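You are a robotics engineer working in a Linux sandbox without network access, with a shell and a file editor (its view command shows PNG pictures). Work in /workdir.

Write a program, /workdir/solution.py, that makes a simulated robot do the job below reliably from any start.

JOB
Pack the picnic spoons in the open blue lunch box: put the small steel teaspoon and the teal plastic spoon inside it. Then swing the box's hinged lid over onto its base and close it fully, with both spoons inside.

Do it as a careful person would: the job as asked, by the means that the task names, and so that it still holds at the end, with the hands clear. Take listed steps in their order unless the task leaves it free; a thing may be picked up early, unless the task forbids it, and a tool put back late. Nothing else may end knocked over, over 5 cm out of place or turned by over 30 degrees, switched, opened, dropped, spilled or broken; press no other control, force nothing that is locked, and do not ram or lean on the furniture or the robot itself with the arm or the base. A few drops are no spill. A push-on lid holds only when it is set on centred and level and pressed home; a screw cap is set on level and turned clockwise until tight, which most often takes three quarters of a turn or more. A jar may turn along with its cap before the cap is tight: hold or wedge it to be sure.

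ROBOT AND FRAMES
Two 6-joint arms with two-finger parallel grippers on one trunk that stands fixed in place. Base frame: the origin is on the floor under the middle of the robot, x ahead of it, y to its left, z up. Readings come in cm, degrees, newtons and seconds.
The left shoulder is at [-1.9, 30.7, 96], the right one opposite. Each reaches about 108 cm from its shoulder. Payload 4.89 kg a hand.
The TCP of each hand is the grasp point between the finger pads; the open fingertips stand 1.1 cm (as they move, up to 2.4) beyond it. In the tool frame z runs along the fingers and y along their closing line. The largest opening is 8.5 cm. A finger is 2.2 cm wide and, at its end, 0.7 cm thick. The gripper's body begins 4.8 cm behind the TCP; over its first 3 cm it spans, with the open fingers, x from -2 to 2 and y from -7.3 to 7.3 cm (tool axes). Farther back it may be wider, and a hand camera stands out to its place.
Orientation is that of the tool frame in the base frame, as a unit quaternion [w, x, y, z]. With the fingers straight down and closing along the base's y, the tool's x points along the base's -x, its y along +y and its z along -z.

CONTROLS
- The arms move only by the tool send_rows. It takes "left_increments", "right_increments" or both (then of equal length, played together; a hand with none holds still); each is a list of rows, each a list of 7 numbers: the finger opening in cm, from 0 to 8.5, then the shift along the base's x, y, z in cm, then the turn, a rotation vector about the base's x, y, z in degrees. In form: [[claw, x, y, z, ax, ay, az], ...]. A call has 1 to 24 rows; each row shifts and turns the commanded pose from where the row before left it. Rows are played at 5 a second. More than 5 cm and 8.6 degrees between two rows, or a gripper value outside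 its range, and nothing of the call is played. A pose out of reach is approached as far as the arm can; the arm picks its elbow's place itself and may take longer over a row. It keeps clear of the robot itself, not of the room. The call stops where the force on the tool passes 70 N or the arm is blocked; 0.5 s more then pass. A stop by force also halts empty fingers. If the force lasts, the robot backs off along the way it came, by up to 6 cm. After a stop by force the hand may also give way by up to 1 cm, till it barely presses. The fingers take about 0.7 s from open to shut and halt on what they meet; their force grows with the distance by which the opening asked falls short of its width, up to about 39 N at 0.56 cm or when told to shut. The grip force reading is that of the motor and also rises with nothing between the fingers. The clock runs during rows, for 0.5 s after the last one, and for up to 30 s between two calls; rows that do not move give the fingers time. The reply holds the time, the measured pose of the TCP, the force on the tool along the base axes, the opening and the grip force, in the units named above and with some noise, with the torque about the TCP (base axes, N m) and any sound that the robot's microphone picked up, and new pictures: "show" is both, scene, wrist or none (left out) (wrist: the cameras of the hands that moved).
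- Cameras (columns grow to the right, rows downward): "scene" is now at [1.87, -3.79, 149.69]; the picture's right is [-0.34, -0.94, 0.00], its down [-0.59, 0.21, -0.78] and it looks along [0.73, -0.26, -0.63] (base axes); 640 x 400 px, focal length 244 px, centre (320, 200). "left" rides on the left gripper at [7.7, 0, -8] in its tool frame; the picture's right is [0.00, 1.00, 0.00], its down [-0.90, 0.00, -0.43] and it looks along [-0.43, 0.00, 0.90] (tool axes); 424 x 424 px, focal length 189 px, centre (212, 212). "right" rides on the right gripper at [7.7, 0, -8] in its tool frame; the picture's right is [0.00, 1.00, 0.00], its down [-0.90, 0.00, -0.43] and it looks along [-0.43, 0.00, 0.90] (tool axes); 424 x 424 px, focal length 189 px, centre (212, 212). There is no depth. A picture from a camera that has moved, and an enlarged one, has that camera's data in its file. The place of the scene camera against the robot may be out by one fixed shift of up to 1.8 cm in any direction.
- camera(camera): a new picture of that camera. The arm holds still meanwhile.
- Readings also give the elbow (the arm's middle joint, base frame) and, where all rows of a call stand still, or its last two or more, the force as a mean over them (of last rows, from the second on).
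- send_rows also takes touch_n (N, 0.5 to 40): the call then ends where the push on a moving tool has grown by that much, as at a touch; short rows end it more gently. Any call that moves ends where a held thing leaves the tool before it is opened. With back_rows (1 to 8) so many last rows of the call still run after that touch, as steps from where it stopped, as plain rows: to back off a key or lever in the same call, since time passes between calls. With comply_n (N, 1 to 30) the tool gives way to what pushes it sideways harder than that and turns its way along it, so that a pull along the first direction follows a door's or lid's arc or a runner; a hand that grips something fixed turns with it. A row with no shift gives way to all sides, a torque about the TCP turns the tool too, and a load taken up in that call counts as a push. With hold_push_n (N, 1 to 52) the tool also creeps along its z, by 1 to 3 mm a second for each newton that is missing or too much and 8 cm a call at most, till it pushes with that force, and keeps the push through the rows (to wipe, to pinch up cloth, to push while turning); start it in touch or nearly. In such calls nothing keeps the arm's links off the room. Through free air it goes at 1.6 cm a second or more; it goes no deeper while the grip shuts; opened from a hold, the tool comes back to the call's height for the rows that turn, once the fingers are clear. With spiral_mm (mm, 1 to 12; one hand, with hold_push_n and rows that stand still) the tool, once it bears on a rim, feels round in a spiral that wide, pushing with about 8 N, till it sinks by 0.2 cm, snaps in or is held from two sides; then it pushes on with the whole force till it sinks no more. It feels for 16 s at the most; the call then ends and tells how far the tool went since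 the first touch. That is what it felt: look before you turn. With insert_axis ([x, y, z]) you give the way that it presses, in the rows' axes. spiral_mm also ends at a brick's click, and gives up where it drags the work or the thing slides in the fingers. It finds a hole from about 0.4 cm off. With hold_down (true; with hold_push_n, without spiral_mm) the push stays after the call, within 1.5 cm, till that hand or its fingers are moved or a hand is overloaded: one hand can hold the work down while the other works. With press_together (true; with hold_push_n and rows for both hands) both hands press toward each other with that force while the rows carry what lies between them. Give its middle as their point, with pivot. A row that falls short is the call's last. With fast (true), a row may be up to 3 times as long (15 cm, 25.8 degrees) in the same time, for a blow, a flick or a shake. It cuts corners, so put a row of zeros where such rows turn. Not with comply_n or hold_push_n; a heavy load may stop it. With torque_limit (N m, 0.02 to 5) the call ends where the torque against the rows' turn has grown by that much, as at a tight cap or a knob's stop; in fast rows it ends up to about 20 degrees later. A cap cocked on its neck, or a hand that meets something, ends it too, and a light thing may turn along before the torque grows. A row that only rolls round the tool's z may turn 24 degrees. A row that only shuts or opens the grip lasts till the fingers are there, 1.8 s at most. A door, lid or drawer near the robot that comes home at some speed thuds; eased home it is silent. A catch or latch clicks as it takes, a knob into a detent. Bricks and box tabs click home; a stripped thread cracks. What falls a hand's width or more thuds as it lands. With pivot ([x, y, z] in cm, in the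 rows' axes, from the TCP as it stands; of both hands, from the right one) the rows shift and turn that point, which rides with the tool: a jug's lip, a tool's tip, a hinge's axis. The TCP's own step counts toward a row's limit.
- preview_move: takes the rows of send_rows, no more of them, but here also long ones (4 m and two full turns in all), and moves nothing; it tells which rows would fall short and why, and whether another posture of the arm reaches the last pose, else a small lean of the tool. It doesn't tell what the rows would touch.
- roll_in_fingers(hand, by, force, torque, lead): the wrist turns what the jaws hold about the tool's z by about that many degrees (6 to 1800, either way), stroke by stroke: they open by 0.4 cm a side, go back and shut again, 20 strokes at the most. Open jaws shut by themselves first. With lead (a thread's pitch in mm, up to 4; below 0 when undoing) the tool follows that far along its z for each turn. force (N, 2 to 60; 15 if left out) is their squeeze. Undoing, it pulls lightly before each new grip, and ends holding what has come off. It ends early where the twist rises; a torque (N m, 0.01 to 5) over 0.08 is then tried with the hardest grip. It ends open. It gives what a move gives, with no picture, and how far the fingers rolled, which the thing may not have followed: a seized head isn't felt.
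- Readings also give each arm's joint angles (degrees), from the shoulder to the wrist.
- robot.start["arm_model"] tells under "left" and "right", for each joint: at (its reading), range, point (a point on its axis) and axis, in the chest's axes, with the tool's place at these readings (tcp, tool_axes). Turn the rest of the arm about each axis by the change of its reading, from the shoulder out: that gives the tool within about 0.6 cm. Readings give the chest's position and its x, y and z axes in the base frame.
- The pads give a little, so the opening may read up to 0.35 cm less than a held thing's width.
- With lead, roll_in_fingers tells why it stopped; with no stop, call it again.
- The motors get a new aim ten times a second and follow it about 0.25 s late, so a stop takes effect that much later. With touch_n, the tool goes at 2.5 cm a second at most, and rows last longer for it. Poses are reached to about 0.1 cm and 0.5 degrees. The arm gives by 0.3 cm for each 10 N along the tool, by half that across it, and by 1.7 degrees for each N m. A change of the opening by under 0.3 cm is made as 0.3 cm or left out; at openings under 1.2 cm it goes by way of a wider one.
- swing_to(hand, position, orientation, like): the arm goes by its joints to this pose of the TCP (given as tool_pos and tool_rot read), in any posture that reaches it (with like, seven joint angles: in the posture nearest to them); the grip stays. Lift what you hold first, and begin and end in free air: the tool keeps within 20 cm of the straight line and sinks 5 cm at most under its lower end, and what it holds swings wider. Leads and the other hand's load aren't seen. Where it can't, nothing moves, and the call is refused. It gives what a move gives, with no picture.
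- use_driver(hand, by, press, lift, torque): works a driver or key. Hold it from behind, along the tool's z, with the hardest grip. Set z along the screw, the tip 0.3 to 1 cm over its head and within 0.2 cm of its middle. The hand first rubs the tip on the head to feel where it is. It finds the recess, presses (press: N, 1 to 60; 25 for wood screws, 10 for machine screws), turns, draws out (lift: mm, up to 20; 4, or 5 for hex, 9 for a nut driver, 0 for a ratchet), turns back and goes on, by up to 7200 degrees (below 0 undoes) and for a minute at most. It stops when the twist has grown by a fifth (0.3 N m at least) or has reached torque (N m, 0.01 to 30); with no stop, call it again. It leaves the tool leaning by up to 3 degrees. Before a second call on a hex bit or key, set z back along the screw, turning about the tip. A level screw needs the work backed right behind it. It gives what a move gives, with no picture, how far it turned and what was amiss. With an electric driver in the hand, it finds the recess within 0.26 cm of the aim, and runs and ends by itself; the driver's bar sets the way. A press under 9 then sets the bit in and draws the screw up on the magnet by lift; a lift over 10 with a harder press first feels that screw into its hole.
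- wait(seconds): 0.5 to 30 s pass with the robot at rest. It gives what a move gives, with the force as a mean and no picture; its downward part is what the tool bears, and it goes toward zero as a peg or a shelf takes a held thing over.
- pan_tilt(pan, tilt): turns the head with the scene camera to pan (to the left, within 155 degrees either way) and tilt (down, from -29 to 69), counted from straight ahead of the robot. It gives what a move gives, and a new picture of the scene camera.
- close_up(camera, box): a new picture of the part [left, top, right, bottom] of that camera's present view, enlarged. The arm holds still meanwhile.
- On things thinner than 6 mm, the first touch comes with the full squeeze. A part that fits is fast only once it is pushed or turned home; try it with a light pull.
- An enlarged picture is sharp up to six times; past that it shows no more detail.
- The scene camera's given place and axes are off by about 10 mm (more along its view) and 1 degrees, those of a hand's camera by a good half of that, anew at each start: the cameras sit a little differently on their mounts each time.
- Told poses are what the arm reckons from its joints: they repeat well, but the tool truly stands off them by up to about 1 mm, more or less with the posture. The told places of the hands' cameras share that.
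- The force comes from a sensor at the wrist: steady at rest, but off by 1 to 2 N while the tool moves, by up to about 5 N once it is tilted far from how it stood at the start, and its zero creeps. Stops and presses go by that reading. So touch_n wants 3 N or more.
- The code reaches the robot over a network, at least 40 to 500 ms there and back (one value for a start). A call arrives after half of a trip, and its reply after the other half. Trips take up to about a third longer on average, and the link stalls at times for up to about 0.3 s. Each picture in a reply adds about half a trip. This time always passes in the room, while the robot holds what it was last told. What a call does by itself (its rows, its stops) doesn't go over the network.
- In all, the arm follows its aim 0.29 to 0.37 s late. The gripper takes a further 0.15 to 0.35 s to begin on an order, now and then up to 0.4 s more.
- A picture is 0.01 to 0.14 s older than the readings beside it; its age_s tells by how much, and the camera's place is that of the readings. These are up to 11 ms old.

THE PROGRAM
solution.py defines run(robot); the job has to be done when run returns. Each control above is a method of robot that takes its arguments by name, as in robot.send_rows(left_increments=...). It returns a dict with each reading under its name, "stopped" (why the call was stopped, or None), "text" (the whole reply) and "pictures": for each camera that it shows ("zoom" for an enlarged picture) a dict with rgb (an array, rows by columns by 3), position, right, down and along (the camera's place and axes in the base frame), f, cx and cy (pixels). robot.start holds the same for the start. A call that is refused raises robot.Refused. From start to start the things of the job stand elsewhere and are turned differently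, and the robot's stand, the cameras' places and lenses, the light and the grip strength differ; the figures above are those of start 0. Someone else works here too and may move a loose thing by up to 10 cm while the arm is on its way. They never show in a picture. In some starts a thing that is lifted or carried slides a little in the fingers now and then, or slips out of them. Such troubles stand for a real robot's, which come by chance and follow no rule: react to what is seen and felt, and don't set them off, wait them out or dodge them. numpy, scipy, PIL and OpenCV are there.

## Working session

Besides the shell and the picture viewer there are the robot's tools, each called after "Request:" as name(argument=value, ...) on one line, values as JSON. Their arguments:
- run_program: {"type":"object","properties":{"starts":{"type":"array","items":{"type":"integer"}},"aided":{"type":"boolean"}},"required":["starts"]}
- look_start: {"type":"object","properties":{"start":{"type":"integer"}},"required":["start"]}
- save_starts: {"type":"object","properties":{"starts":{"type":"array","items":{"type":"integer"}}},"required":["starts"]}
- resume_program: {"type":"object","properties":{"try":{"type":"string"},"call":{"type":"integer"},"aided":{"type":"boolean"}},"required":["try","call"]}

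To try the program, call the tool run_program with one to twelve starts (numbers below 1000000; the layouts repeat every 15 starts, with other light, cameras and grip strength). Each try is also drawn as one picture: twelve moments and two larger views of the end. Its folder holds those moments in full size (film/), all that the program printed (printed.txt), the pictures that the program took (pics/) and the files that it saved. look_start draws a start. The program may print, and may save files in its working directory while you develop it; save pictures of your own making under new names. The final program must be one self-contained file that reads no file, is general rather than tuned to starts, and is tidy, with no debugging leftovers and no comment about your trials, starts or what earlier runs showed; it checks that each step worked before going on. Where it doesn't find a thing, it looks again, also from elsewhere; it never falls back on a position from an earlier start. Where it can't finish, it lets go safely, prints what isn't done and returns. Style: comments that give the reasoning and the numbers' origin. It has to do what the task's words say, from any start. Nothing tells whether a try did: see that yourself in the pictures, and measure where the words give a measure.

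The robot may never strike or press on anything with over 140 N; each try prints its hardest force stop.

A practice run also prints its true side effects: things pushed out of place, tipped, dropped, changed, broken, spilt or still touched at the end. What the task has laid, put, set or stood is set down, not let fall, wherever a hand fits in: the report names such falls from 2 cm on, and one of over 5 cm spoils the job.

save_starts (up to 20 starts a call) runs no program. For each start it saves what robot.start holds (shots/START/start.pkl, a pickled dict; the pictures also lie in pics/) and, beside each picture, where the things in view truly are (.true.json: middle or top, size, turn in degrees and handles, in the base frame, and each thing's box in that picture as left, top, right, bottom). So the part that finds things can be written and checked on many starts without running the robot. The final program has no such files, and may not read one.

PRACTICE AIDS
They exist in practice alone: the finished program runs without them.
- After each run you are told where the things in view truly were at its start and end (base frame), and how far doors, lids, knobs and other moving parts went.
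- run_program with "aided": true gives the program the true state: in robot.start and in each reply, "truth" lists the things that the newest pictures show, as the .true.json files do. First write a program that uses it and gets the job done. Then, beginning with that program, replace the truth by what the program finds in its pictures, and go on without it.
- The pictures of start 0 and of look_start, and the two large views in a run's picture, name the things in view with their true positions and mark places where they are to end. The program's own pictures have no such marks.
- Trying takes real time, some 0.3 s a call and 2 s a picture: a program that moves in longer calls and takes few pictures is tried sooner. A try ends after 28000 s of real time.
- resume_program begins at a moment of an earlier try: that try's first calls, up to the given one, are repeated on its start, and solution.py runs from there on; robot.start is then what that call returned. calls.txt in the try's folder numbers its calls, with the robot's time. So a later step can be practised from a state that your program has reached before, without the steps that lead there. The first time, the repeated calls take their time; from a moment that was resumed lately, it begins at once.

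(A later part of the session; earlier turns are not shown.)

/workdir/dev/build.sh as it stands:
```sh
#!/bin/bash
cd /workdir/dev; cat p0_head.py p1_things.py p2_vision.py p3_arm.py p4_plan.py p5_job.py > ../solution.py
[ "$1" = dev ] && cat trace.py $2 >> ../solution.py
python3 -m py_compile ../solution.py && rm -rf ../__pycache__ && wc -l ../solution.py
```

```bash
cd /workdir/dev; cat p3_arm.py p4_plan.py
```

```text
# ---------------------------------------------------------------- the arms

# A pose is [x, y, z, yaw, lean_x, lean_y]: the TCP, the roll of the downward tool about its own
# axis (0 with the camera toward the robot), and by how many degrees the fingers point along
# the base's x and y. Poses can be blended linearly without passing the last joint's stop.
FINGERS_DOWN = np.diag([-1.0, 1.0, -1.0])

# Lengths from robot.start["arm_model"].
SHOULDERS = {"left": np.array([6.0, 42.0, 96.0]), "right": np.array([6.0, -42.0, 96.0])}
WRIST_OFFSET = {"left": -13.4, "right": 13.4}   # of the wrist, to the left of the arm's plane
UPPER_ARM, FOREARM, WRIST_LINK, TOOL_LENGTH = 42.5, 39.2, 10.0, 24.2
FULL_REACH = 81.0       # shoulder to wrist with the elbow still bent by 15 degrees
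FULL_TWIST = 172.0      # the last joint stops at 175 degrees

CAMERA_AT = np.array([7.7, 0.0, -8.0])
CAMERA_AXES = np.array([[0.0, 1.0, 0.0], [-0.902, 0.0, -0.432], [-0.432, 0.0, 0.902]])


def swing(lean):
    """Rotation that tips the downward direction by the lean [x, y]."""
    vectors = np.stack([lean[:, 1], -lean[:, 0], np.zeros(len(lean))], 1)
    return Rotation.from_rotvec(vectors, degrees=True).as_matrix()


def rotation_of(poses):
    flat = np.reshape(poses, (-1, 6))
    rotations = swing(flat[:, 4:]) @ turn("z", flat[:, 3:4]) @ FINGERS_DOWN
    return rotations.reshape(*np.shape(poses)[:-1], 3, 3)


def arm_plane(hand, wrists):
    """Compass direction of the upright plane in which the arm bends to get its wrist there."""
    out = (wrists - SHOULDERS[hand])[..., :2]
    share = np.clip(WRIST_OFFSET[hand] / np.linalg.norm(out, axis=-1), -1, 1)
    return angle_of(out) - np.degrees(np.arcsin(share))


def pose_of(hand, points, rotations):
    """Poses for TCP points and tool rotations, with the yaw that the last joint can have."""
    shape = np.shape(points)[:-1]
    points, rotations = np.reshape(points, (-1, 3)), np.reshape(rotations, (-1, 3, 3))
    axis = rotations[:, :, 2]
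    tilt = np.arccos(np.clip(-axis[:, 2], -1, 1))
    lean = np.degrees(axis[:, :2] / np.sinc(tilt / np.pi)[:, None])
    yaw = angle_of(-(swing(lean).transpose(0, 2, 1) @ rotations)[:, :, 0])
    plane = arm_plane(hand, points - TOOL_LENGTH * axis)
    return np.column_stack([points, plane + wrap(yaw - plane), lean]).reshape(*shape, 6)


def shifted(poses, offsets):
    return poses + np.concatenate([offsets, np.zeros_like(offsets)], -1)


def hand_balls(gap):
    """The gripper as balls [x, y, z, radius] in tool axes: four for the pads, then links, body
    and camera. They follow the stated sizes and the gripper's outline in the pictures."""
    half = gap / 2
    side = [(half + 0.3, 1.5, 1.0), (half + 0.6, 0.0, 1.1), (half + 0.8, -2.3, 1.8),
            (half + 2.4, -3.8, 1.9), (half / 4 + 4.3, -6.2, 2.2), (4.0, -8.7, 2.5)]
    return np.array([(0, sign * y, z, radius) for y, z, radius in side for sign in (1, -1)]
                    + [(0, 0, z, 4.2) for z in (-8, -12, -16, -20)]
                    + [(8.2, 0, -9.5, 3.0), (5, 0, -12.5, 2.0)])


def lowest_tip(rotations, gap):
    """How far the lowest corner of the fingertips lies below the TCP."""
    up_x, up_y, up_z = np.abs(np.moveaxis(rotations[..., 2, :], -1, 0))
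    return 1.1 * up_x + (gap / 2 + 0.7) * up_y + fingertip(gap) * up_z


def arm_at(hand, poses, balls):
    """The arm at these poses, elbow up: the slack in its joints, and the centres and radii of
    balls that cover it (those given in tool axes, then the wrist joints and the forearm).
    The slack is weighed like a clearance: 0.25 cm of reach or 2.5 degrees count as 1 cm."""
    rotations = rotation_of(poses)
    axis = rotations[..., 2]
    wrist = poses[..., :3] - TOOL_LENGTH * axis
    plane = np.radians(arm_plane(hand, wrist))
    left = np.stack([-np.sin(plane), np.cos(plane), np.zeros_like(plane)], -1)
    link = unit(np.cross(axis, left))
    knuckle = wrist - WRIST_LINK * link
    forearm_end = knuckle - WRIST_OFFSET[hand] * left
    span = forearm_end - SHOULDERS[hand]
    length = np.linalg.norm(span, axis=-1, keepdims=True)
    ahead = (length ** 2 + UPPER_ARM ** 2 - FOREARM ** 2) / (2 * length)
    elbow = (SHOULDERS[hand] + ahead * span / length
             + np.sqrt(np.maximum(UPPER_ARM ** 2 - ahead ** 2, 0)) * np.cross(span / length, left))
    twist = np.degrees(np.arccos(np.clip(-(link * rotations[..., 0]).sum(-1), -1, 1)))
    slack = np.minimum(4 * (FULL_REACH - length[..., 0]), 0.4 * (FULL_TWIST - twist))
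    slack = np.where(np.abs(poses[..., 3] - np.degrees(plane)) < 180, slack, -9.0)
    joints = [wrist, (wrist + knuckle) / 2, knuckle, (knuckle + forearm_end) / 2, forearm_end]
    forearm = [forearm_end + share * (elbow - forearm_end) for share in np.arange(1, 7) / 6]
    tool = poses[..., None, :3] + balls[:, :3] @ np.swapaxes(rotations, -1, -2)
    centres = np.concatenate([tool, np.stack(joints + forearm, -2)], -2)
    return slack, centres, np.concatenate([balls[:, 3], [5.5] * 5, [4.5] * 6])


class Arms:
    """The robot's controls in terms of poses, and its hand cameras put right."""

    def __init__(self, robot):
        self.robot = robot
        self.reading = robot.start
        self.gap = {hand: float(np.clip(robot.start[f"{hand}_finger_gap"], 0, 8.5))
                    for hand in HANDS}
        self.mount = {hand: np.zeros(3) for hand in HANDS}
        self.clicks = 0

    def pose(self, hand):
        w, x, y, z = self.reading[f"{hand}_tool_rot"]
        return pose_of(hand, np.array(self.reading[f"{hand}_tool_pos"], float),
                       Rotation.from_quat([x, y, z, w]).as_matrix())

    def opening(self, hand):
        return self.reading[f"{hand}_finger_gap"]

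    def lift_force(self, hand):
        return self.reading[f"{hand}_force"][2]

    def send(self, hand, steps, **options):
        """Play steps [x, y, z, ax, ay, az]. False if something stopped them."""
        rows = [[float(self.gap[hand]), *map(float, step)] for step in steps]
        for first in range(0, len(rows), 24):
            self.reading = self.robot.send_rows(**{f"{hand}_increments": rows[first:first + 24]},
                                                **options)
            self.clicks += "click" in str(self.reading.get("heard", ""))
            if self.reading["stopped"]:
                return False
        return True

    def follow(self, hand, waypoints, step=4.0, **options):
        """Go through the poses in rows of at most step cm, and 7.5 degrees as the limit is 8.6."""
        poses = [self.pose(hand)]
        for goal in waypoints:
            change = goal - poses[-1]
            rows = max(np.linalg.norm(change[:3]) / step,
                       (abs(change[3]) + np.linalg.norm(change[4:])) / 7.5, 1)
            poses.extend(np.linspace(poses[-1], goal, int(np.ceil(rows)) + 1)[1:])
        poses = np.array(poses)
        rotations = Rotation.from_matrix(rotation_of(poses))
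        turns = (rotations[1:] * rotations[:-1].inv()).as_rotvec(degrees=True)
        return self.send(hand, np.hstack([np.diff(poses[:, :3], axis=0), turns]), **options)

    def rise(self, hand, distance, step=2.0, **options):
        """Move straight up, or down for a distance below 0."""
        rows = max(int(np.ceil(abs(distance) / step)), 1)
        return self.send(hand, [[0, 0, distance / rows, 0, 0, 0]] * rows, **options)

    def feel_down(self, hand, distance):
        """Sink slowly until something is touched. True if it was. 4 N is clear of the sensor's
        noise on the move."""
        return not self.rise(hand, -distance, step=0.3, touch_n=4.0)

    def grip(self, hand, gap):
        if abs(gap - self.gap[hand]) > 0.05:
            self.gap[hand] = gap
            self.send(hand, np.zeros((1, 6)))

    def calibrate(self, hand):
        self.grip(hand, 8.5)
        pose = self.pose(hand)
        picture = self.robot.camera(camera=hand)["pictures"][hand]
        self.mount[hand] = mount_error(picture, pose[:3], rotation_of(pose), 8.5)

    def look(self, hand):
        """A new view from the hand, without what the grippers and the other arm cover."""
        picture = self.robot.camera(camera=hand)["pictures"][hand]
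        view = View(picture, rotation_of(self.pose(hand)) @ self.mount[hand], self.opening(hand))
        view.hide(*self.balls(other(hand)))
        return view

    def balls(self, hand):
        return arm_at(hand, self.pose(hand), hand_balls(self.opening(hand)))[1:]


def other(hand):
    return HANDS[1 - HANDS.index(hand)]


# ---------------------------------------------------------------- planning

PICK_GAP = 3.2      # a centimetre to spare on either side of a handle
RELEASE_GAP = 2.2   # frees the widest handle, yet stays off the wall and the other spoon
HELD_GAP = 0.8
LANE = 2.0          # the spoons lie this far to either side of the box's middle
CARRY_HEIGHT = RIM_HEIGHT + 3.0
APPROACH = 10.0     # the hand comes down on a spoon from this height

# Where an idle hand waits, out of the other's way and with its camera on the work.
PARKED = {"left": np.array([45.0, 32.0, 126.0, -35.0, 30.0, -20.0]),
          "right": np.array([45.0, -42.0, 126.0, 30.0, 32.0, 18.0])}


@dataclass
class Grasp:
    """How a hand holds a spoon: at this distance from its middle, with the camera on the side of
    the bowl (flip 180) or the handle (0), and the tool leaning along the spoon by pitch."""
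    hand: str
    kind: SpoonKind
    at: float
    flip: float
    pitch: float

    def style(self):
        return self.hand, self.kind, self.flip

    def pose(self, spoon, roll, gap):
        """The pads astride the handle and the fingertips on the ground; roll leans the tool about
        the spoon's length. They reach twice as far past a leaning spoon, whose height is less
        sure."""
        own = turn("z", self.flip) @ turn("x", roll) @ turn("y", self.pitch) @ FINGERS_DOWN
        rotation = spoon.axes() @ own
        deeper = (lowest_tip(own, gap) - SPOON_MID_HEIGHT * (2 if spoon.on_rim else 1)) / own[2, 2]
        return pose_of(self.hand, spoon.along(self.at) + deeper * rotation[:, 2], rotation)

    def balls(self):
        """Gripper and spoon. A spoon can tip in the grip, and would then drag the light box along
        by its rim; so its ends are also counted where they hang by 20 degrees."""
        spoon = Spoon(self.kind, np.zeros(3), 0.0)
        pose = self.pose(spoon, 0.0, HELD_GAP)
        along = np.array([-6.4, -3.2, 0.0, 3.0, 5.6, -6.4, 5.6])
        points = spoon.along(along)
        points[5:, 2] -= np.abs(along[5:] - self.at) * np.sin(np.radians(20))
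        local = (points - pose[:3]) @ rotation_of(pose)
        return np.vstack([hand_balls(HELD_GAP),
                          np.column_stack([local, [0.7, 0.7, 0.7, 1.3, 1.5, 0.7, 1.5]])])


@dataclass
class Move:
    """One way to take a spoon into the box or, if a place is given, there on the counter. The
    rolls are the tool's leans about the spoon's length at either end."""
    cost: float
    grasp: Grasp
    pick_roll: float
    place: Spoon = None
    place_roll: float = 0.0


def cost_of(move):
    return move.cost if move else np.inf


def crowding(free):
    """What it costs, in degrees of lean, to come this near to something. The box's place is known
    to 0.6 cm. Nearer than that the hand may graze it, though its balls are a little too fat: that
    is a last resort."""
    return np.where(free > -0.3, 10 * (2.5 - free).clip(0) + 60 * (free < 0.6), np.inf)


def backed_off(pose, height):
    """The pose lifted 2 cm, clear of what lies there, then drawn back along the tool until it
    is this much higher."""
    axis = rotation_of(pose)[:, 2]
    return shifted(pose, 2.0 * UP + (height - 2.0) * axis / axis[2])


def stride(start, end):
    """Length of a move. The hand's parts go about 0.15 cm for a degree of yaw, 0.4 for lean."""
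    return np.linalg.norm((end - start) * [1, 1, 1, 0.15, 0.4, 0.4], axis=-1)


def lean_turned(poses, sign):
    """The poses with their lean turned by their yaw: -1 takes it into the axes of the turning
    hand, +1 back into those of the base."""
    lean = (poses[..., 4:5] + 1j * poses[..., 5:]) * np.exp(1j * sign * np.radians(poses[..., 3:4]))
    return np.concatenate([poses[..., :4], lean.real, lean.imag], -1)


class Planner:
    """Chooses poses and paths that the arm reaches and that keep it clear of the room."""

    def __init__(self, room):
        self.room = room
        self.tried = Counter()      # grasps that failed and slides, so that the next go differs

    def clearance(self, hand, poses, balls, beside=None):
        """The arm's least distance from its limits, the room and the balls beside it."""
        slack, centres, radii = arm_at(hand, poses, balls)
        free = np.minimum(slack, (self.room.distance(centres) - radii).min(-1))
        # Only the pads and a held spoon may come down to the counter.
        centres, radii = centres[..., radii > 1.6, :], radii[radii > 1.6]
        free = np.minimum(free, (centres[..., 2] - radii).min(-1) - self.room.height)
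        if beside is not None:
            apart = spatial.distance.cdist(centres.reshape(-1, 3), beside[0]) - beside[1]
            free = np.minimum(free, (apart.min(1).reshape(centres.shape[:-1]) - radii).min(-1) - 2)
        return free

    def cheapest_roll(self, grasp, spoon, roll_costs, gap, approach):
        """The best lean about the spoon for coming down on it, after its cost."""
        rolls = list(roll_costs)
        poses = [grasp.pose(spoon, roll, gap) for roll in rolls]
        ways = np.array([np.linspace(pose, approach(pose), 4) for pose in poses])
        free = self.clearance(grasp.hand, ways, hand_balls(gap)).min(1)
        cost = list(roll_costs.values()) + crowding(free)
        return cost.min(), rolls[cost.argmin()]

    def placing(self, grasp, spoon, places):
        """Cost, roll and place for setting the spoon down at the best of the places. A roll costs
        little here, as it only tips the narrow spoon about its length; among equals the place
        that takes less turning wins."""
        roll_costs, options = {roll: abs(roll) / 2 for roll in range(-28, 29, 4)}, []
        for place in places:
            cost, roll = self.cheapest_roll(grasp, place, roll_costs, RELEASE_GAP,
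                                            lambda pose: shifted(pose, CARRY_HEIGHT * UP))
            options.append((cost + 0.02 * abs(wrap(place.yaw - spoon.yaw)), roll, place))
        return min(options, key=lambda option: option[0])

    def placing_in_box(self, grasp, spoon):
        box = self.room.box
        lane = self.room.lying_at(box.place([LANE if spoon.kind is TEAL else -LANE, 0, 0]))
        return self.placing(grasp, spoon,
                            [Spoon(spoon.kind, lane, box.yaw + side) for side in (90, -90)])

    def picks(self, spoon, hands=HANDS):
        """All ways to pinch the spoon's handle as (cost, grasp, roll), the best first. Upright is
        best: pitched pads meet the thin handle with a corner only, and a roll, which lifts one
        pad, is worse. So is a grasp far from the centre of mass, just behind the middle."""
        roll_costs = {roll: 3 * abs(roll) for roll in range(-8, 9, 4)}
        found = []
        # Next to the rim that a spoon leans on there is no room for the fingers.
        distances = (-1.5, -3, 0) + (-4.5, -5.8, -6.8, 1.5) * spoon.on_rim
        for hand, at, flip, pitch in product(hands, distances, (0, 180), range(-40, 41, 10)):
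            grasp = Grasp(hand, spoon.kind, at, flip, pitch)
            cost, roll = self.cheapest_roll(grasp, spoon, roll_costs, PICK_GAP,
                                            lambda pose: backed_off(pose, APPROACH))
            cost += abs(pitch) * (1 + abs(pitch) / 40 + abs(roll) / 8)
            cost += 5 * abs(at + 1.5) + 5 * (not flip)
            if np.isfinite(cost):
                found.append((cost + 8 * self.tried[grasp.style()], grasp, roll))
        return sorted(found, key=lambda pick: pick[0])

    def lifting(self, grasp, pose):
        """Waypoints that lift the held spoon. On the first 2 cm it is brought in from the counter's
        edge, or drawn out from under the box's overhanging rim."""
        shifts = np.array([size * heading(angle) for size in (0, 1.5, 3, 5)
                           for angle in range(0, 360, 30)])
        low, high = (shifted(backed_off(pose, height), shifts) for height in (2, CARRY_HEIGHT))
        ways = np.concatenate([np.linspace(pose, low, 4)[1:], np.linspace(low, high, 4)[1:]])
        cost = (np.linalg.norm(shifts, axis=1) + 2 * (6 - self.room.depth(low[:, :3])).clip(0)
                + 15 * (0.8 - self.clearance(grasp.hand, ways, grasp.balls())).clip(0).mean(0))
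        return low[cost.argmin()], high[cost.argmin()]

    def pick_cost(self, spoon):
        return min((pick[0] for pick in self.picks(spoon)), default=np.inf)

    def into_box(self, spoon, hands=HANDS):
        """The best Move of the spoon straight into its lane, or None."""
        best = None
        for cost, grasp, roll in self.picks(spoon, hands):
            if cost >= cost_of(best):
                break
            more = self.placing_in_box(grasp, spoon)[0]
            if cost + more < cost_of(best):
                best = Move(cost + more, grasp, roll)
        return best

    def relay(self, spoon, spots, spare):
        """For a spoon that no one hand gets into the box well: the best Move to one of the spots
        on the counter from which the hand on the box's side does, or None. spare tells how much
        bare counter there is around points; the fingers want 3.5 cm."""
        def reach(hand, point):
            return np.linalg.norm(point - SHOULDERS[hand])

        # Neighbouring spots take turns with the yaws, which halves the work.
        places = [Spoon(spoon.kind, spot, yaw, 1.0)
                  for index, spot in enumerate(spots[spare(spots) > 3.5])
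                  for yaw in range(30 * (index % 2), 360, 60)]
        places = [place for place in places if spare(place.spine()).min() > 3.5]
        taker = min(HANDS, key=lambda hand: reach(hand, self.room.box.origin))
        picks, best, tried = self.picks(spoon)[:4], None, 0
        for place in sorted(places, key=lambda place: max(reach(h, place.middle) for h in HANDS)):
            moves = []
            for cost, grasp, roll in picks:
                more, place_roll, _ = self.placing(grasp, spoon, [place])
                moves.append(Move(cost + more, grasp, roll, place, place_roll))
            move = min(moves, key=cost_of, default=None)
            if cost_of(move) < cost_of(best):
                move.cost += cost_of(self.into_box(place, [taker]))
                best = min(best, move, key=cost_of)
                tried += 1
            if tried > (40 if best else 150):
                break
        return best

    def slide(self, spoon, spare):
        """For a spoon that is hard to pinch where it lies: a hand, where along the spoon it
        presses with shut fingers, its pose there, and the shift to a better place; or None."""
        shifts, here = [], self.pick_cost(spoon)
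        for distance, angle in product((5, 8, 12), range(0, 360, 30)):
            shift = distance * heading(self.room.box.yaw + angle)
            sweep = np.linspace(spoon.spine(), spoon.spine() + shift, 7)
            free = self.room.distance(sweep).min(1)
            if (free.min() > min(free[0], 0.7) - 0.3 and spare(sweep[-1]).min() > 3
                    and spare(sweep[4]).min() > 1):
                cost = self.pick_cost(replace(spoon, middle=spoon.middle + shift)) + distance
                shifts += [(cost, shift)] if cost < here - 10 else []

        leans = [(0, 0)] + [size * heading(angle)[:2] for size in (10, 20, 30, 40)
                            for angle in range(0, 360, 30)]
        turns = np.array([[0, 0, 0, yaw, *lean] for lean in leans for yaw in range(0, 360, 45)])
        rotations, best = rotation_of(turns), (np.inf, None)
        # A leaning fingertip bears with its lower edge.
        bearing = np.insert(-(6 * rotations[:, 2, :2]).clip(-1, 1) * [0.8, 0.5], 2, fingertip(0), 1)
        # The flat handle is best. The bowl may lie upside down, and a fingertip slips off a dome.
        for hand, (at, doubt) in product(HANDS, ((-3, 0), (-5, 2), (-1, 2), (1, 8), (4.5, 40))):
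            doubt += 15 * self.tried[spoon.kind, at]
            poses = pose_of(hand, spoon.along(at) - np.einsum("nij,nj->ni", rotations, bearing),
                            rotations)
            raised = shifted(poses, APPROACH * rotations[..., 2] / rotations[:, 2:, 2])
            free = self.clearance(hand, np.linspace(poses, raised, 4), hand_balls(0)).min(0)
            poses, free = poses[free > 0], free[free > 0]
            for cost, shift in sorted(shifts, key=lambda option: option[0])[:6 * bool(len(poses))]:
                way = np.linspace(poses, poses + [*shift, 0, 0, 0], 4)
                least = np.minimum(free, self.clearance(hand, way, hand_balls(0)).min(0))
                costs = cost + doubt + np.linalg.norm(poses[:, 4:], axis=1) + crowding(least)
                if costs.min() < best[0]:
                    best = costs.min(), (hand, at, poses[costs.argmin()], shift)
        return best[1]

    def route(self, hand, start, goal, balls, beside, loaded):
        """Waypoints from start to goal: the straight line if it is clear, else by way of the best
        one or two of many scattered poses.

        A move costs its length, and more where it comes within 3 cm of something. A held spoon
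        stays level, as the lean then turns with the hand. In case it slips, it is kept low and
        away from the counter's edge."""
        ends = lean_turned(np.array([start, goal]), -loaded)
        low = ends[:, 2].min()
        least = min(0.8, self.clearance(hand, np.array([start, goal]), balls, beside).min() - 0.3)

        def cost(a, b):
            poses = lean_turned(np.linspace(a, b, 16, axis=-2), loaded)
            free = self.clearance(hand, poses, balls, beside)
            extra = 0.5 * (3 - free).clip(0) ** 3
            if loaded:
                extra += 0.4 * (poses[..., 2] - low)
                extra += 0.4 * (7 - self.room.depth(poses[..., :3])).clip(0, 9) ** 2
            return np.where(free.min(-1) > least, stride(a, b) * (1 + extra.mean(-1)), np.inf)

        best, path = cost(*ends), ends
        if best > 1.1 * stride(*ends) + 1:
            random, count = np.random.default_rng(0), 500
            # Shift and turn get on independently, so that either may come first.
            shares = random.uniform(-0.3, 1.3, (count, 2)).clip(0, 1).repeat(3, 1)
            spread = random.random((count, 1)) * [16, 16, 14, 25, 3 if loaded else 12, 12]
            vias = ends[0] + shares * (ends[1] - ends[0]) + spread * random.normal(size=(count, 6))
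            vias[:, 2] = vias[:, 2].clip(low)
            out, back = cost(ends[0], vias), cost(vias, ends[1])
            if (out + back).min() < best:
                best, path = (out + back).min(), [ends[0], vias[(out + back).argmin()], ends[1]]
            # Pairs are tried in the order of what they cost at the least.
            bound = out[:, None] + stride(vias[:, None], vias) + back
            for batch, pairs in enumerate(np.argsort(bound, axis=None).reshape(-1, 250)[:60]):
                a, b = np.unravel_index(pairs, bound.shape)
                if bound[a[0], b[0]] >= best or (batch > 3 and np.isfinite(best)):
                    break
                total = out[a] + cost(vias[a], vias[b]) + back[b]
                if total.min() < best:
                    pair = total.argmin()
                    best, path = total[pair], [ends[0], vias[a[pair]], vias[b[pair]], ends[1]]
        if not np.isfinite(best):
            raise Setback(f"the {hand} hand has no clear way")
        return lean_turned(np.vstack([np.linspace(a, b, 2 + int(abs(b[3] - a[3]) / 21))[1:]
                                      for a, b in zip(path, path[1:])]), loaded)

    def viewpoint(self, hand, points, ranges, near, balls, gap, see_through_box=False):
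        """A pose from which the hand's camera looks down on the points, close to the pose near,
        with its cost. Points that are hidden or outside the picture cost most."""
        middle = points.mean(0)
        outward = heading(angle_of(middle - SHOULDERS[hand]))[:2]
        leftward = np.array([-outward[1], outward[0]])
        leans = [near[4:]] + [ahead * outward + aside * leftward
                              for ahead in (0, 12, 24, 36) for aside in (0, -15, 15, -30, 30)]
        poses = np.array([[0, 0, 0, near[3] + yaw, *lean] for lean in leans
                          for yaw in range(-180, 180, 30) for _ in ranges], float)
        rotations = rotation_of(poses)
        # The free part of the picture is centred 21 degrees above the camera's axis.
        sight = rotations @ unit(np.array([0, -0.38, 1]) @ CAMERA_AXES)
        cameras = middle - sight * np.resize(ranges, len(poses))[:, None]
        poses = pose_of(hand, cameras - rotations @ CAMERA_AT, rotations)
        local = (points - cameras[:, None]) @ rotations @ CAMERA_AXES.T
        across, down = np.moveaxis(local[..., :2] / local[..., 2:], -1, 0)
        seen = past_gripper(across, down, gap) & (np.maximum(abs(across), -down) < 1.05)
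        if not see_through_box:
            rays = (points[:, None] + np.arange(0.5, 22, 0.6)[:, None]
                    * unit(cameras[:, None] - points)[:, :, None])
            seen &= (self.room.box.distance(rays) > 0.15).all(-1)
        cost = (150 * (1 - seen.mean(1)) + 0.3 * np.degrees(np.arccos(-sight[:, 2]))
                + 0.5 * np.linalg.norm((poses - near) * [1, 1, 1, 0.3, 0.5, 0.5], axis=1))
        cost[self.clearance(hand, poses, balls) < 3] = np.inf
        return cost.min(), poses[cost.argmin()]

    def finger_options(self, place, yaws):
        """(cost, hand, rotation) for shut fingers working at this place, leaning only outward."""
        for hand, lean, aside, yaw in product(HANDS, range(0, 41, 8), (0, -40, 40), yaws):
            if lean or not aside:
                toward = heading(angle_of(place - SHOULDERS[hand]) + aside)[:2]
                yield lean + 0.1 * abs(aside), hand, rotation_of([0, 0, 0, yaw, *(lean * toward)])

    def lid_swing(self):
        """Hand and poses that bring a shut finger down behind the lid and swing it over.

        The box weighs so little that only a push along the lid's arc turns the lid and leaves
        the box standing. So a point on the side of the pads, 2 cm above their end, follows the
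        circle of the lid's top corner: from 9 degrees behind it to well past the 70 degrees
        at which the lid's own weight takes over."""
        box, best = self.room.box, (np.inf, None, None)
        angles = np.linspace(box.lid + 9, 52, 11)
        forward = heading(box.yaw)
        for (cost, hand, rotation), aside in product(
                self.finger_options(box.origin, box.yaw + np.arange(0, 360, 90)),
                (0, -3, 3, -6, 6)):
            cost += 2 * abs(aside) + 6 * abs(rotation[:, 1] @ forward)
            if cost >= best[0]:
                continue
            axis = rotation[:, 2]
            to_tcp = -0.4 * axis - 1.1 * unit(forward - (forward @ axis) * axis)
            corners = [replace(box, lid=angle).on_lid([LID_CORNER, aside, LID_THICK])
                       for angle in angles]
            points = np.array([corners[0] - 4.5 * axis, *corners]) + to_tcp
            poses = pose_of(hand, points, np.tile(rotation, (len(points), 1, 1)))
            # The pads are meant to touch; the rest must clear the lid wherever it then is.
            free = min(Planner(replace(self.room, box=replace(box, lid=min(angle, box.lid))))
                       .clearance(hand, pose, hand_balls(0)[6:])
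                       for pose, angle in zip(poses, [box.lid, *angles]))
            cost += 12 * max(2.5 - free, 0) + 10 * max(-axis @ forward, 0)
            if free > 0.3 and cost < best[0]:
                best = cost, hand, poses
        if best[1] is None:
            raise CannotFinish("no hand can get behind the lid")
        return best[1:]

    def lid_press(self, nears):
        """Hand and two poses: above the shut lid, and with the shut fingertips on it just behind
        its catch."""
        box = replace(self.room.box, lid=0.0)
        spot, best = box.on_lid([LID_CORNER - 1.6, 0, LID_THICK]), (np.inf, None, None)
        for cost, hand, rotation in self.finger_options(spot, box.yaw + np.arange(0, 360, 90)):
            tcp = spot - fingertip(0) * rotation[:, 2]
            tcp[2] = spot[2] + lowest_tip(rotation, 0)
            pose = pose_of(hand, tcp, rotation)
            free = self.clearance(hand, shifted(np.tile(pose, (3, 1)), np.outer([-1.5, 2, 6], UP)),
                                  hand_balls(0)[6:]).min()
            cost += 12 * max(2.5 - free, 0) + 0.05 * np.linalg.norm(pose - nears[hand])
            if free > 0.3 and cost < best[0]:
                best = cost, hand, [shifted(pose, 6 * UP), pose]
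        if best[1] is None:
            raise CannotFinish("no hand reaches the catch")
        return best[1:]
```

```bash
cd /workdir/dev; cat p5_job.py
```

```text
# ---------------------------------------------------------------- the job

GOOD_OVERLAP = 0.85     # a right fit of the box gives over 0.9, a wrong one under 0.8
# Scores of a spoon's match. From afar it gets over 0.5, from close by mostly over 0.7; the shadow
# round a plate may get 0.6. In the box or on its rim nothing else gets 0.4.
FAIR_SCORE, GOOD_SCORE, SURE_SCORE = 0.4, 0.52, 0.68
RELAY_COST = 12.0       # a second grasp is worth sparing this many degrees of lean
HARD_PICK = 50.0        # the cost of 30 degrees of pitch; from here on a pinch is unsure
PRESS_LIMIT = 55.0      # a catch takes up to 40 N at its tab, so up to 50 N just behind it


class Job:
    def __init__(self, robot):
        self.arms = Arms(robot)
        self.room = None
        self.plan = None
        self.height_doubt = 10.0    # cm; shrinks once the counter is seen, and again once touched
        self.spoons = {}            # where each loose spoon was last seen or lost
        self.demand = {STEEL: SURE_SCORE, TEAL: SURE_SCORE}
        self.random = np.random.default_rng(0)
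        self.views = []
        self.packed = set()
        self.held = None            # the Grasp, while a spoon is in the fingers
        self.shut = False
        self.worker = "right"

    # ---- moving

    def balls(self, hand):
        if self.held and self.held.hand == hand:
            return self.held.balls()
        return hand_balls(self.arms.gap[hand])

    def travel(self, hand, goal):
        """Move through free air to the pose, with the other hand parked."""
        if hand != self.worker:
            self.route_to(self.worker, PARKED[self.worker])
            self.worker = hand
        self.route_to(hand, goal)

    def route_to(self, hand, goal):
        loaded = bool(self.held) and self.held.hand == hand
        for _ in range(3):
            start = self.arms.pose(hand)
            if stride(start, goal) < 0.4:
                return
            if start[2] < self.room.height + 6:     # a stop has left the fingers among the spoons
                self.arms.follow(hand, [backed_off(start, 2), backed_off(start, 5)], step=1.0)
                start = self.arms.pose(hand)
            path = self.plan.route(hand, start, goal, self.balls(hand),
                                   self.arms.balls(other(hand)), loaded)
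            self.arms.follow(hand, path, step=3.0 if loaded else 4.0)
            if loaded:
                self.check_hold()
        if np.linalg.norm(goal[:3] - self.arms.pose(hand)[:3]) > 1:
            raise Setback(f"the {hand} hand did not get to its place")

    def check_hold(self):
        """Either handle keeps the fingers at least 0.45 cm apart."""
        hand, kind = self.held.hand, self.held.kind
        if self.arms.opening(hand) < 0.25 or "left the tool" in str(self.arms.reading["stopped"]):
            self.note_lost()
            self.held = None
            raise Setback(f"the {kind.name} slipped out of the fingers")

    def note_lost(self):
        """The held spoon is to be looked for under the hand; no score marks that as a guess."""
        below = self.room.lying_at(self.arms.pose(self.held.hand)[:3])
        self.spoons[self.held.kind] = Spoon(self.held.kind, below, 0.0)

    # ---- looking

    def look(self, hand):
        """A new view from the hand, without the spoon in the fingers."""
        view = self.arms.look(hand)
        self.views.append(view)
        if self.held:
            _, centres, radii = arm_at(self.held.hand, self.arms.pose(self.held.hand),
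                                       self.held.balls())
            spoon = slice(len(hand_balls(0)), len(self.held.balls()))
            view.hide(centres[spoon], radii[spoon] + 0.5)
        return view

    def go_and_see(self, hands, points, ranges, near=None, whole_box=False):
        """Bring whichever of the hands does it best to look at the points, and name that hand."""
        options = [(*self.plan.viewpoint(hand, points, ranges,
                                         self.arms.pose(hand) if near is None else near,
                                         self.balls(hand), self.arms.gap[hand], whole_box), hand)
                   for hand in hands]
        cost, pose, hand = min(options, key=lambda option: option[0])
        if not np.isfinite(cost):
            raise Setback("no hand can look there")
        self.travel(hand, pose)
        return hand

    def furnish(self, views, box):
        """Set the room up from wide views, with the counter at the box's foot. True if done."""
        edge = find_front_edge(views, box.origin[2])
        if edge:
            self.room = Room(*edge, box.origin[2], box, find_bottle(views, box.origin[2]))
            self.plan = Planner(self.room)
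        return bool(edge)

    def survey(self):
        """Find counter, box and bottle from the parking places, or from others near them."""
        for hand in HANDS:
            self.arms.follow(hand, [PARKED[hand]])
            self.arms.calibrate(hand)
            self.arms.grip(hand, 0.0)
        for change in ([0, 0, 0, 0, 0, 0], [0, 0, 4, 0, 10, 0], [0, 0, 4, 0, -14, 0]):
            for hand in HANDS:
                self.arms.follow(hand, [PARKED[hand] + change])
            views = [self.look(hand) for hand in HANDS]
            box, overlap = find_box(views, USUAL_COUNTER_HEIGHT, self.height_doubt)
            if overlap > GOOD_OVERLAP - 0.1 and self.furnish(views, box):
                # The box's size in a nearer view gives the counter's height better.
                self.height_doubt = 1.5
                self.attempt(self.view_box, HANDS, [LID_OPEN])
                self.furnish(views, self.room.box)
                return
        raise CannotFinish("the open lunch box was not found on the counter")

    def refit_box(self, views, lids):
        """Take the box's place from these views if they show enough of it. True if they do."""
        known = self.room.box
        for lid in lids:
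            box, overlap = find_box(views, self.room.height, self.height_doubt, lid, known)
            if overlap > GOOD_OVERLAP and sum(len(outline_of(box, view)) for view in views) > 30:
                if box.lid < 20:    # a shut box looks the same from the front and from behind
                    box.yaw = known.yaw + wrap(2 * (box.yaw - known.yaw)) / 2
                self.room.box = box
                return True
        return False

    def view_box(self, hands, lids):
        """Find the box from above, from elsewhere if need be."""
        for ranges in ((36, 42), (48, 55)):
            points = self.room.box.shells()[:, ::7].reshape(-1, 3)
            hand = self.go_and_see(hands, points, ranges, whole_box=True)
            if self.refit_box([self.look(hand)], lids):
                return
        self.travel(hand, PARKED[hand])
        if not self.refit_box([self.look(hand) for hand in HANDS], lids):
            raise CannotFinish("the lunch box is lost from sight or has fallen over")

    def approach_box(self, plan, lids, sink=0.0):
        """Go to the first of the poses that plan() gives with a hand, and sink by this much. Return
        both once the box is seen to stand where the plan has it; else find it and plan anew."""
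        confirmed = False
        for _ in range(4):
            hand, poses = plan()
            self.travel(hand, poses[0])
            if sink:
                self.arms.rise(hand, -sink)
            box = self.room.box
            if confirmed or all(outline_holds(box, self.look(eye)) for eye in HANDS):
                return hand, poses
            self.view_box([hand], lids)
            confirmed = np.linalg.norm(self.room.box.shells() - box.shells(), axis=-1).max() < 1.5
        raise Setback("the box keeps moving")

    def counter_point(self, y):
        """The middle of the counter's free strip at this distance to the left."""
        room = self.room
        point = room.edge + 18 * room.inward + y * np.cross(UP, room.inward)
        return np.append(point[:2], room.height + SPOON_MID_HEIGHT)

    def believed(self, spoon, demand):
        at_box = spoon.on_rim or self.room.box.over_floor(spoon.middle)
        return spoon.score > (FAIR_SCORE if at_box else demand)

    def search(self, kind, not_at):
        """Sweep the counter for a spoon, then what the box may hide, noting the other spoon on the
        way. No two sweeps are quite alike. After one in vain a weaker match will do."""
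        areas = [(self.counter_point(y), 15, (40, 46)) for y in (12, -12, 34, -36)]
        areas += [(self.room.box.place([x, y, SPOON_MID_HEIGHT]), 4, (28, 36, 44))
                  for x, y in ((-15, 6), (-15, -6), (0, 16), (0, -16), (13, 0), (0, 0))]
        for middle, half, ranges in areas:
            middle = middle + 2 * heading(self.random.uniform(0, 360))
            points = level_grid(middle, half, half).reshape(-1, 3)
            try:
                view = self.look(self.go_and_see(HANDS, points, ranges))
            except Setback:
                continue
            for sought in set(self.unpacked()) - set(self.spoons):
                spoon = find_spoon(view, sought, middle, half + 11, self.room, not_at)
                if self.believed(spoon, FAIR_SCORE):
                    self.spoons[sought] = spoon
            if kind in self.spoons:
                return
        self.demand[kind] = GOOD_SCORE
        raise Setback(f"the {kind.name} was not found")

    def take_stock(self):
        """Look into the box and note which spoons lie wholly on its floor."""
        for _ in range(3):
            before = self.room.box
            floor = level_grid(np.zeros(3), 1, 1).reshape(-1, 3) * [3.5, 7.5, 0] + 1.2 * UP
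            hand = self.go_and_see(HANDS, before.place(floor), (26, 32))
            view = self.look(hand)
            if not self.refit_box([view], [LID_OPEN]):
                self.view_box(HANDS, [LID_OPEN])
            elif np.linalg.norm(self.room.box.origin - before.origin) < 3:
                break
        box, self.packed = self.room.box, set()
        for kind in (STEEL, TEAL):
            spoon = find_spoon(view, kind, box.origin, 11, self.room)
            if self.believed(spoon, GOOD_SCORE):
                self.spoons[kind] = spoon
                if not spoon.on_rim and box.over_floor(spoon.ends()).all():
                    self.packed.add(kind)
                    del self.spoons[kind]

    # ---- the spoons

    def unpacked(self):
        return [kind for kind in (STEEL, TEAL) if kind not in self.packed]

    def bare_counter(self, spoon):
        """Spots on the counter between the spoon and the box, and a function that tells how much
        bare counter there is around points, were the spoon away. It is bare where two thirds of
        the views so far show grey; blue has no vote, as the lid may be in the way."""
        cell = 0.5
        grid = level_grid(self.counter_point((spoon.middle + self.room.box.origin)[1] / 2), 36, cell)
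        bare = sum((seen & ~is_blue(rgb)) * np.where(is_grey(rgb), 1, -2)
                   for rgb, seen in (view.from_above(grid) for view in self.views)) > 0
        for lying in (spoon, *self.spoons.values()):
            under = np.linalg.norm(grid[:, :, None] - lying.spine(), axis=-1).min(-1) < 2.5
            bare[under] = lying.kind is spoon.kind
        spare = cell * ndimage.distance_transform_edt(np.pad(bare & self.room.on_counter(grid), 1))
        return (grid[::5, ::5].reshape(-1, 3),
                lambda points: sample(spare, 1 + (points - grid[0, 0])[..., 1::-1] / cell))

    def choose_move(self, spoon):
        """Straight into the box, unless that takes far more lean than a pick alone does."""
        move = self.plan.into_box(spoon)
        if cost_of(move) > self.plan.pick_cost(spoon) + 2 * RELAY_COST:
            relayed = self.plan.relay(spoon, *self.bare_counter(spoon))
            if cost_of(relayed) + RELAY_COST < cost_of(move):
                return relayed
        if move is None:
            raise Setback(f"no hand can take the {spoon.kind.name} where it lies")
        return move

    def slide(self, spoon):
        """Draw the spoon to a better place under a fingertip. False if there is no way to."""
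        plan = self.plan.slide(spoon, self.bare_counter(spoon)[1])
        if plan is None:
            return False
        arms, (hand, at, pose, shift) = self.arms, plan
        self.plan.tried[spoon.kind, at] += 1
        arms.grip(hand, 0.0)
        self.travel(hand, backed_off(pose, APPROACH))
        arms.follow(hand, [backed_off(pose, 2)], step=2.0)
        if arms.feel_down(hand, 3.0 + self.height_doubt):
            # The pad grips better than the counter. A spoon rocks down by about 2 mm under it,
            # so 4 mm more leave a push of 6 to 13 N.
            arms.rise(hand, -0.4)
            arms.follow(hand, [shifted(arms.pose(hand), shift)], step=0.6)
            self.spoons[spoon.kind] = replace(spoon, middle=spoon.middle + shift / 2, score=0.0)
        pose = arms.pose(hand)
        arms.follow(hand, [backed_off(pose, 2), backed_off(pose, CARRY_HEIGHT)], step=2.0)
        return True

    def close_in(self, kind):
        """Find the spoon and look at it from close above, until two looks agree."""
        not_at = []
        for _ in range(10):
            if kind not in self.spoons:
                self.search(kind, not_at)
            guess = self.spoons.pop(kind)
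            # Best is the camera that is about to be there anyway.
            hands, near, move = HANDS, None, self.plan.into_box(guess)
            if move:
                hands = [move.grasp.hand]
                near = backed_off(move.grasp.pose(guess, move.pick_roll, PICK_GAP), APPROACH)
            hand = self.go_and_see(hands, guess.along(np.linspace(-8, 8, 5)),
                                   (22, 27) if guess.score else (32,), near)
            spoon = find_spoon(self.look(hand), kind, guess.middle, 13, self.room, not_at)
            agree = (guess.score and np.linalg.norm(spoon.middle - guess.middle) < 2
                     and abs(wrap(spoon.yaw - guess.yaw)) < 15)
            if self.believed(spoon, self.demand[kind] if agree else FAIR_SCORE):
                self.spoons[kind] = spoon
                if agree:
                    return spoon
            elif guess.score:
                not_at.append(guess.middle)
        raise Setback(f"the {kind.name} was not found")

    def pick(self, move, spoon):
        arms, hand = self.arms, move.grasp.hand
        pose = move.grasp.pose(spoon, move.pick_roll, PICK_GAP)
        arms.grip(hand, PICK_GAP)
        self.travel(hand, backed_off(pose, APPROACH))
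        arms.follow(hand, [backed_off(pose, 2)], step=2.0)
        # The fingers feel for the ground, but under a leaning spoon there is only air.
        touched = arms.feel_down(hand, 2.0 if spoon.on_rim else 2.7 + self.height_doubt)
        error = arms.pose(hand)[2] - pose[2]
        if error < self.height_doubt + 0.4 and (touched or spoon.on_rim):
            # Upright pads slide freely 1.5 mm off the ground and still cover the handle. Rolled
            # ones shut along a slope, so they are set down lightly to end as low as can be.
            arms.rise(hand, 0.15 - 2.0 * np.sin(np.radians(abs(move.pick_roll))))
            arms.grip(hand, 0.0)
        if not 0.3 < arms.opening(hand) < 1.6 or arms.gap[hand]:
            arms.rise(hand, 0.5)
            arms.grip(hand, PICK_GAP)
            arms.follow(hand, [backed_off(pose, 2), backed_off(pose, APPROACH)], step=2.0)
            raise Setback(f"the fingers missed the {move.grasp.kind.name}")
        self.held = move.grasp
        if self.height_doubt > 0.3 and not spoon.on_rim:
            self.room.height += error
            self.height_doubt = 0.3
        pose = arms.pose(hand)
        arms.follow(hand, [shifted(pose, CARRY_HEIGHT * UP)] if spoon.on_rim
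                    else self.plan.lifting(move.grasp, pose), step=1.0)
        self.check_hold()

    def release(self):
        """Open just clear of the ground, which a leaning finger would else dig into, and rise."""
        hand, self.held = self.held.hand, None
        self.arms.rise(hand, 0.3)
        self.arms.grip(hand, RELEASE_GAP)
        self.arms.rise(hand, CARRY_HEIGHT, step=1.0)

    def set_down(self, pose):
        """Lower the spoon until it lies at the pose, and let go."""
        arms, hand = self.arms, self.held.hand
        start = arms.pose(hand)[2]
        arms.feel_down(hand, start - pose[2] + 0.8)
        self.check_hold()
        if arms.pose(hand)[2] - pose[2] > 1.5:
            arms.rise(hand, start + 1.5 - arms.pose(hand)[2], step=1.0)
            self.check_hold()
            raise Setback(f"the {self.held.kind.name} met something on the way down")
        self.release()

    def put_down(self, place, roll):
        if not place.on_rim:
            place = replace(place, middle=self.room.lying_at(place.middle))
        pose = self.held.pose(place, roll, HELD_GAP)
        self.travel(self.held.hand, shifted(pose, CARRY_HEIGHT * UP))
        self.set_down(pose)
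        self.spoons[place.kind] = place

    def put_in_box(self, spoon):
        """Carry the spoon over its lane and set it down once the box is seen to be under it. For
        that look it waits just above the rim, from where it could fall only a little."""
        def over_lane():
            cost, roll, place = self.plan.placing_in_box(self.held, spoon)
            if not np.isfinite(cost):
                raise Setback("the hand does not fit into the box like this")
            pose = self.held.pose(place, roll, HELD_GAP)
            return self.held.hand, [shifted(pose, (CARRY_HEIGHT - FLOOR_HEIGHT) * UP), pose]

        _, (_, pose) = self.approach_box(over_lane, [LID_OPEN], CARRY_HEIGHT - RIM_HEIGHT - 0.7)
        self.set_down(pose)
        self.spoons[spoon.kind] = Spoon(spoon.kind, self.room.lying_at(pose[:3]), 0.0)

    def pack(self, kind):
        """One go at getting this spoon into the box, by way of the counter if that is better.
        After a setback it goes back to where it lay, for a fresh grasp."""
        for _ in range(3):
            spoon = self.close_in(kind)
            if not spoon.on_rim and self.plan.pick_cost(spoon) > HARD_PICK and self.slide(spoon):
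                continue
            move = self.choose_move(spoon)
            try:
                self.pick(move, spoon)
                if move.place is None:
                    return self.put_in_box(spoon)
                self.put_down(move.place, move.place_roll)
            except Setback:
                self.plan.tried[move.grasp.style()] += 1
                if self.held:
                    self.put_down(spoon, move.pick_roll)
                raise

    # ---- the lid

    def swing_lid(self):
        hand, poses = self.approach_box(self.plan.lid_swing, [LID_OPEN])
        self.arms.follow(hand, poses[1:], step=1.0)
        self.arms.rise(hand, 5)

    def press_lid(self):
        """Press behind the catch in small steps until it takes. True if the lid is home."""
        arms = self.arms
        hand, (_, pose) = self.approach_box(
            lambda: self.plan.lid_press({hand: arms.pose(hand) for hand in HANDS}), [0.0])
        pose[2] += self.room.height - self.room.box.origin[2]
        clicks = arms.clicks
        # Unlatched, the lid rests on the catch, 0.55 cm higher here than when it is home.
        if not arms.feel_down(hand, 7.5) or arms.pose(hand)[2] - pose[2] > 1.3:
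            arms.rise(hand, 6)
            return False
        resting, pressed = arms.pose(hand)[2], 0.0
        # The arm gives 0.3 cm for 10 N, so each step adds 10 N at most.
        while arms.lift_force(hand) < PRESS_LIMIT - 8 and pressed < 4 and not arms.clicks > clicks:
            arms.send(hand, [[0, 0, -0.3, 0, 0, 0], [0] * 6, [0] * 6])
            pressed += 0.3
        arms.send(hand, [[0, 0, -0.2, 0, 0, 0], [0] * 6, [0] * 6])
        arms.rise(hand, pressed + 1.0, step=0.5)
        # A lid that has not caught springs back: feel how high it now lies.
        arms.feel_down(hand, 2.5)
        lying = arms.pose(hand)[2]
        arms.rise(hand, 6)
        return resting - lying > 0.3 or lying - pose[2] < 0.25

    def shut_lid(self):
        for hand in HANDS:
            self.arms.grip(hand, 0.0)
        if self.room.box.lid > 60:
            self.swing_lid()
        self.room.box = replace(self.room.box, lid=0.0)
        self.view_box([self.worker], [0.0, LID_OPEN, 45.0])
        if self.room.box.lid > 60 or not self.press_lid():
            raise Setback("the lid is not shut yet")
        self.shut = True

    # ---- all of it

    def attempt(self, step, *arguments):
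        try:
            step(*arguments)
        except Setback as setback:
            print(f"Trying again: {setback}.")
            self.let_go()

    def work(self):
        self.survey()
        goes = {STEEL: 0, TEAL: 0}
        while self.unpacked():
            # Taking turns lets the other spoon make room for one that gives trouble.
            kind = min(self.unpacked(), key=goes.get)
            goes[kind] += 1
            if goes[kind] > 8:
                raise CannotFinish(f"the {kind.name} could not be got into the box")
            self.attempt(self.pack, kind)
            self.attempt(self.take_stock)
        for _ in range(4):
            self.attempt(self.shut_lid)
            if self.shut:
                return
        raise CannotFinish("the lid would not shut")

    def let_go(self):
        """Set a spoon that is still held down on whatever is under it."""
        if self.held:
            hand = self.held.hand
            self.arms.feel_down(hand, self.arms.pose(hand)[2] - self.room.height)
            self.note_lost()
            self.release()

    def withdraw(self):
        if self.room:
            self.let_go()
            try:
                self.route_to(self.worker, PARKED[self.worker])
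            except (CannotFinish, Setback):
                self.arms.rise(self.worker, 8)


def run(robot):
    job = Job(robot)
    try:
        job.work()
    except (CannotFinish, Setback, robot.Refused) as trouble:
        print(f"Stopped: {trouble}.")
    job.withdraw()
    undone = [f"the {kind.name} is not in the box" for kind in job.unpacked()]
    undone += [] if job.shut else ["the lid is not shut"]
    print("Not done: " + "; ".join(undone) + "." if undone
          else "Done: both spoons are in the lunch box and its lid is latched.")
```

```bash
cd /workdir/dev; ./build.sh dev; cat trace.py; cat tr.sh; ls /workdir /workdir/runs 2>/dev/null | head -50
```

```text
1733 ../solution.py


# ---- dev tracer
import time as _t, builtins as _b
np.set_printoptions(precision=1, suppress=True, linewidth=200)
_log = open('trace.txt', 'w', buffering=1)
def _p(*a): _b.print(*a, file=_log)
def print(*a): _b.print(*a); _p('PRINT', *a)
def _s(x):
    if isinstance(x, Spoon): return f'{x.kind.name[:4]}{x.middle} {wrap(x.yaw):.0f} s={x.score:.2f}' + (f' tilt {x.tilt:.0f}' if x.on_rim else '')
    if isinstance(x, Box): return f'box{x.origin} {wrap(x.yaw):.1f} lid {x.lid:.0f}'
    if isinstance(x, Grasp): return f'{x.hand} at{x.at:.1f} f{x.flip} p{x.pitch}'
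    if isinstance(x, Move): return f'move {x.cost:.0f} {_s(x.grasp)} r{x.pick_roll},{x.place_roll} {_s(x.place)}'
    if isinstance(x, tuple): return ' '.join(_s(y) for y in x)
    if isinstance(x, (float, np.floating)): return f'{x:.2f}'
    return str(x)
def _fn(name):
    f = globals()[name]
    def g(*a, **k):
        t = _t.process_time(); r = f(*a, **k); _p('   ', name, _s(r), f'{_t.process_time()-t:.1f}s'); return r
    globals()[name] = g
for _n in ('find_spoon', 'find_box', 'mount_error', 'outline_holds', 'find_front_edge', 'find_bottle'): _fn(_n)
def _m(name, ret=False):
    f = getattr(Job, name)
    def g(self, *a, **k):
        if not ret: _p(name, 't', self.arms.reading['time_s']); _J[1] = name
        r = f(self, *a, **k)
        if ret: _p(' ', name, '->', _s(r), _s(self.held) if self.held else '', len(self.packed), f'h={self.room.height:.2f}')
        return r
    setattr(Job, name, g)
for _n in ('pack', 'pick', 'put_in_box', 'put_down', 'set_down', 'swing_lid', 'search', 'view_box', 'bare_counter', 'slide'): _m(_n)
for _n in ('choose_move', 'take_stock', 'press_lid'): _m(_n, True)
import pickle as _pk
_T = {}; _views = open('views.pkl', 'wb'); _look = Arms.look
def _look2(self, hand):
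    v = _look(self, hand); p = self.pose(hand); R = rotation_of(p); room = _J[0].room
    _pk.dump(dict(n=_T['n'], hand=hand, pic=dict(_T['pic']), shift=R @ self.mount[hand], gap=self.opening(hand), R=R, tcp=p[:3], step=_J[1], file='', other=self.balls(other(hand)), held=bool(_J[0].held),
        truth={k: [*x[0], *[y for y in x[1:] if y is not None]] for k, x in _T.items() if k not in ('pic', 'n')}, edge=[*room.edge, *room.inward] if room else None), _views); _views.flush()
    return v
Arms.look = _look2
_J = [None, '']; _init = Job.__init__
def _init2(self, robot): _init(self, robot); _J[0] = self
Job.__init__ = _init2
class _Spy:
    def __init__(s, r): s.r = r; s.start = r.start; s.Refused = r.Refused; s.n = 0; s.last = {}
    def __getattr__(s, name):
        def f(**k):
            r = getattr(s.r, name)(**k); s.n += 1
            if name == 'send_rows':
                h = 'left' if 'left_increments' in k else 'right'
                _p(f'      #{s.n} t{r["time_s"]} {h[0]} n{len(k[h+"_increments"])}', r[h+'_tool_pos'], 'Fz', r[h+'_force'][2], 'gap', r[h+'_finger_gap'], ('STOP ' + r['stopped'][:75]) if r['stopped'] else '', r.get('heard', ''))
            else: _p(f'      #{s.n} {name} {k.get("camera")}')
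            for t in r.get('truth', []):
                if t['name'] in ('teaspoon', 'teal plastic spoon', 'lunch box', 'lunch box lid'):
                    v = (t.get('top') or t.get('centre'), t.get('yaw', t.get('now')), t.get('tilt'))
                    key = t['name'] + ('T' if 'top' in t else '')
                    if s.last.get(key) != v: _p('        TRUE', key, *v)
                    s.last[key] = v
                    if _T.get(key) != v: _T[key] = v
            if name == 'camera': _T['pic'] = r['pictures'][k['camera']]; _T['n'] = s.n
            return r
        return f
_run = run
def run(robot): return _run(_Spy(robot))
#!/bin/bash
# tr.sh run from-regex lines
grep -v "lunch boxT\|mount_error\|camera \|outline_holds True\|find_spoon teal.*s=0.00" /workdir/runs/$1/trace.txt | sed 's/^ *//; s/STOP stopped in row [0-9]* ([a-z]* hand): /STOP /; s/the force on the tool chan.*/touch/; s/ [0-9.]*s$//; s/teal plastic spoon/teal/' | cut -c1-120 | sed -n "/$2/,\$p" | head -${3:-60}
/workdir:
dev
pics
runs
shots
solution.py
start0
v

/workdir/runs:
002_start0
003_start0
004_start0
005_start0
007_start17
007_start19
007_start20
007_start22
007_start25
007_start26
008_start0
009_start1
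009_start2
009_start3
009_start4
009_start5
009_start6
009_start7
010_start10
010_start11
010_start12
010_start13
010_start14
010_start4
010_start8
010_start9
011_start10
011_start12
011_start13
011_start4
011_start5
011_start9
012_start1
012_start2
012_start4
012_start7
013_start27
013_start28
013_start29
013_start30
```

Request:
run_program(starts=[24], aided=true)

```text
start 24: the program ran to its end; ended at 217 s after 93 calls; force stops 0; side effects: none; picture: runs/019_start24/film.png
truly, at the start (base frame, cm): teaspoon middle [68.1, 11.3, 91.7], turned 45.0 degrees; lunch box top [75.8, -8.1, 91.4], turned 43.0 degrees; teal plastic spoon middle [81.6, 19.5, 91.7], turned -67.0 degrees; lunch box lid middle [68.2, 0.1, 102.0], turned to 105.0 degrees (shut 0.0, open 105.0)
truly, at the end (base frame, cm): lunch box lid middle [76.0, -8.3, 97.7], turned to -0.0 degrees (shut 0.0, open 105.0)
truly, parts that move: lunch box lid turns from 0 (shut) to 105 (open) degrees: 105 at the start, -0 to 105 on the way, -0 at the end; left dish cupboard cupboard door turns from 0 (shut) to 94 (open) degrees: 0 at the start, 0 to 0 on the way, 0 at the end; top dish cupboard drawer slides from 0 (shut) to 475 (open) mm: 0 at the start, 0 to 0 on the way, 0 at the end; second dish cupboard drawer slides from 0 (shut) to 475 (open) mm: 0 at the start, 0 to 0 on the way, 0 at the end
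Trying again: the fingers missed the steel teaspoon.
Done: both spoons are in the lunch box and its lid is latched.
```

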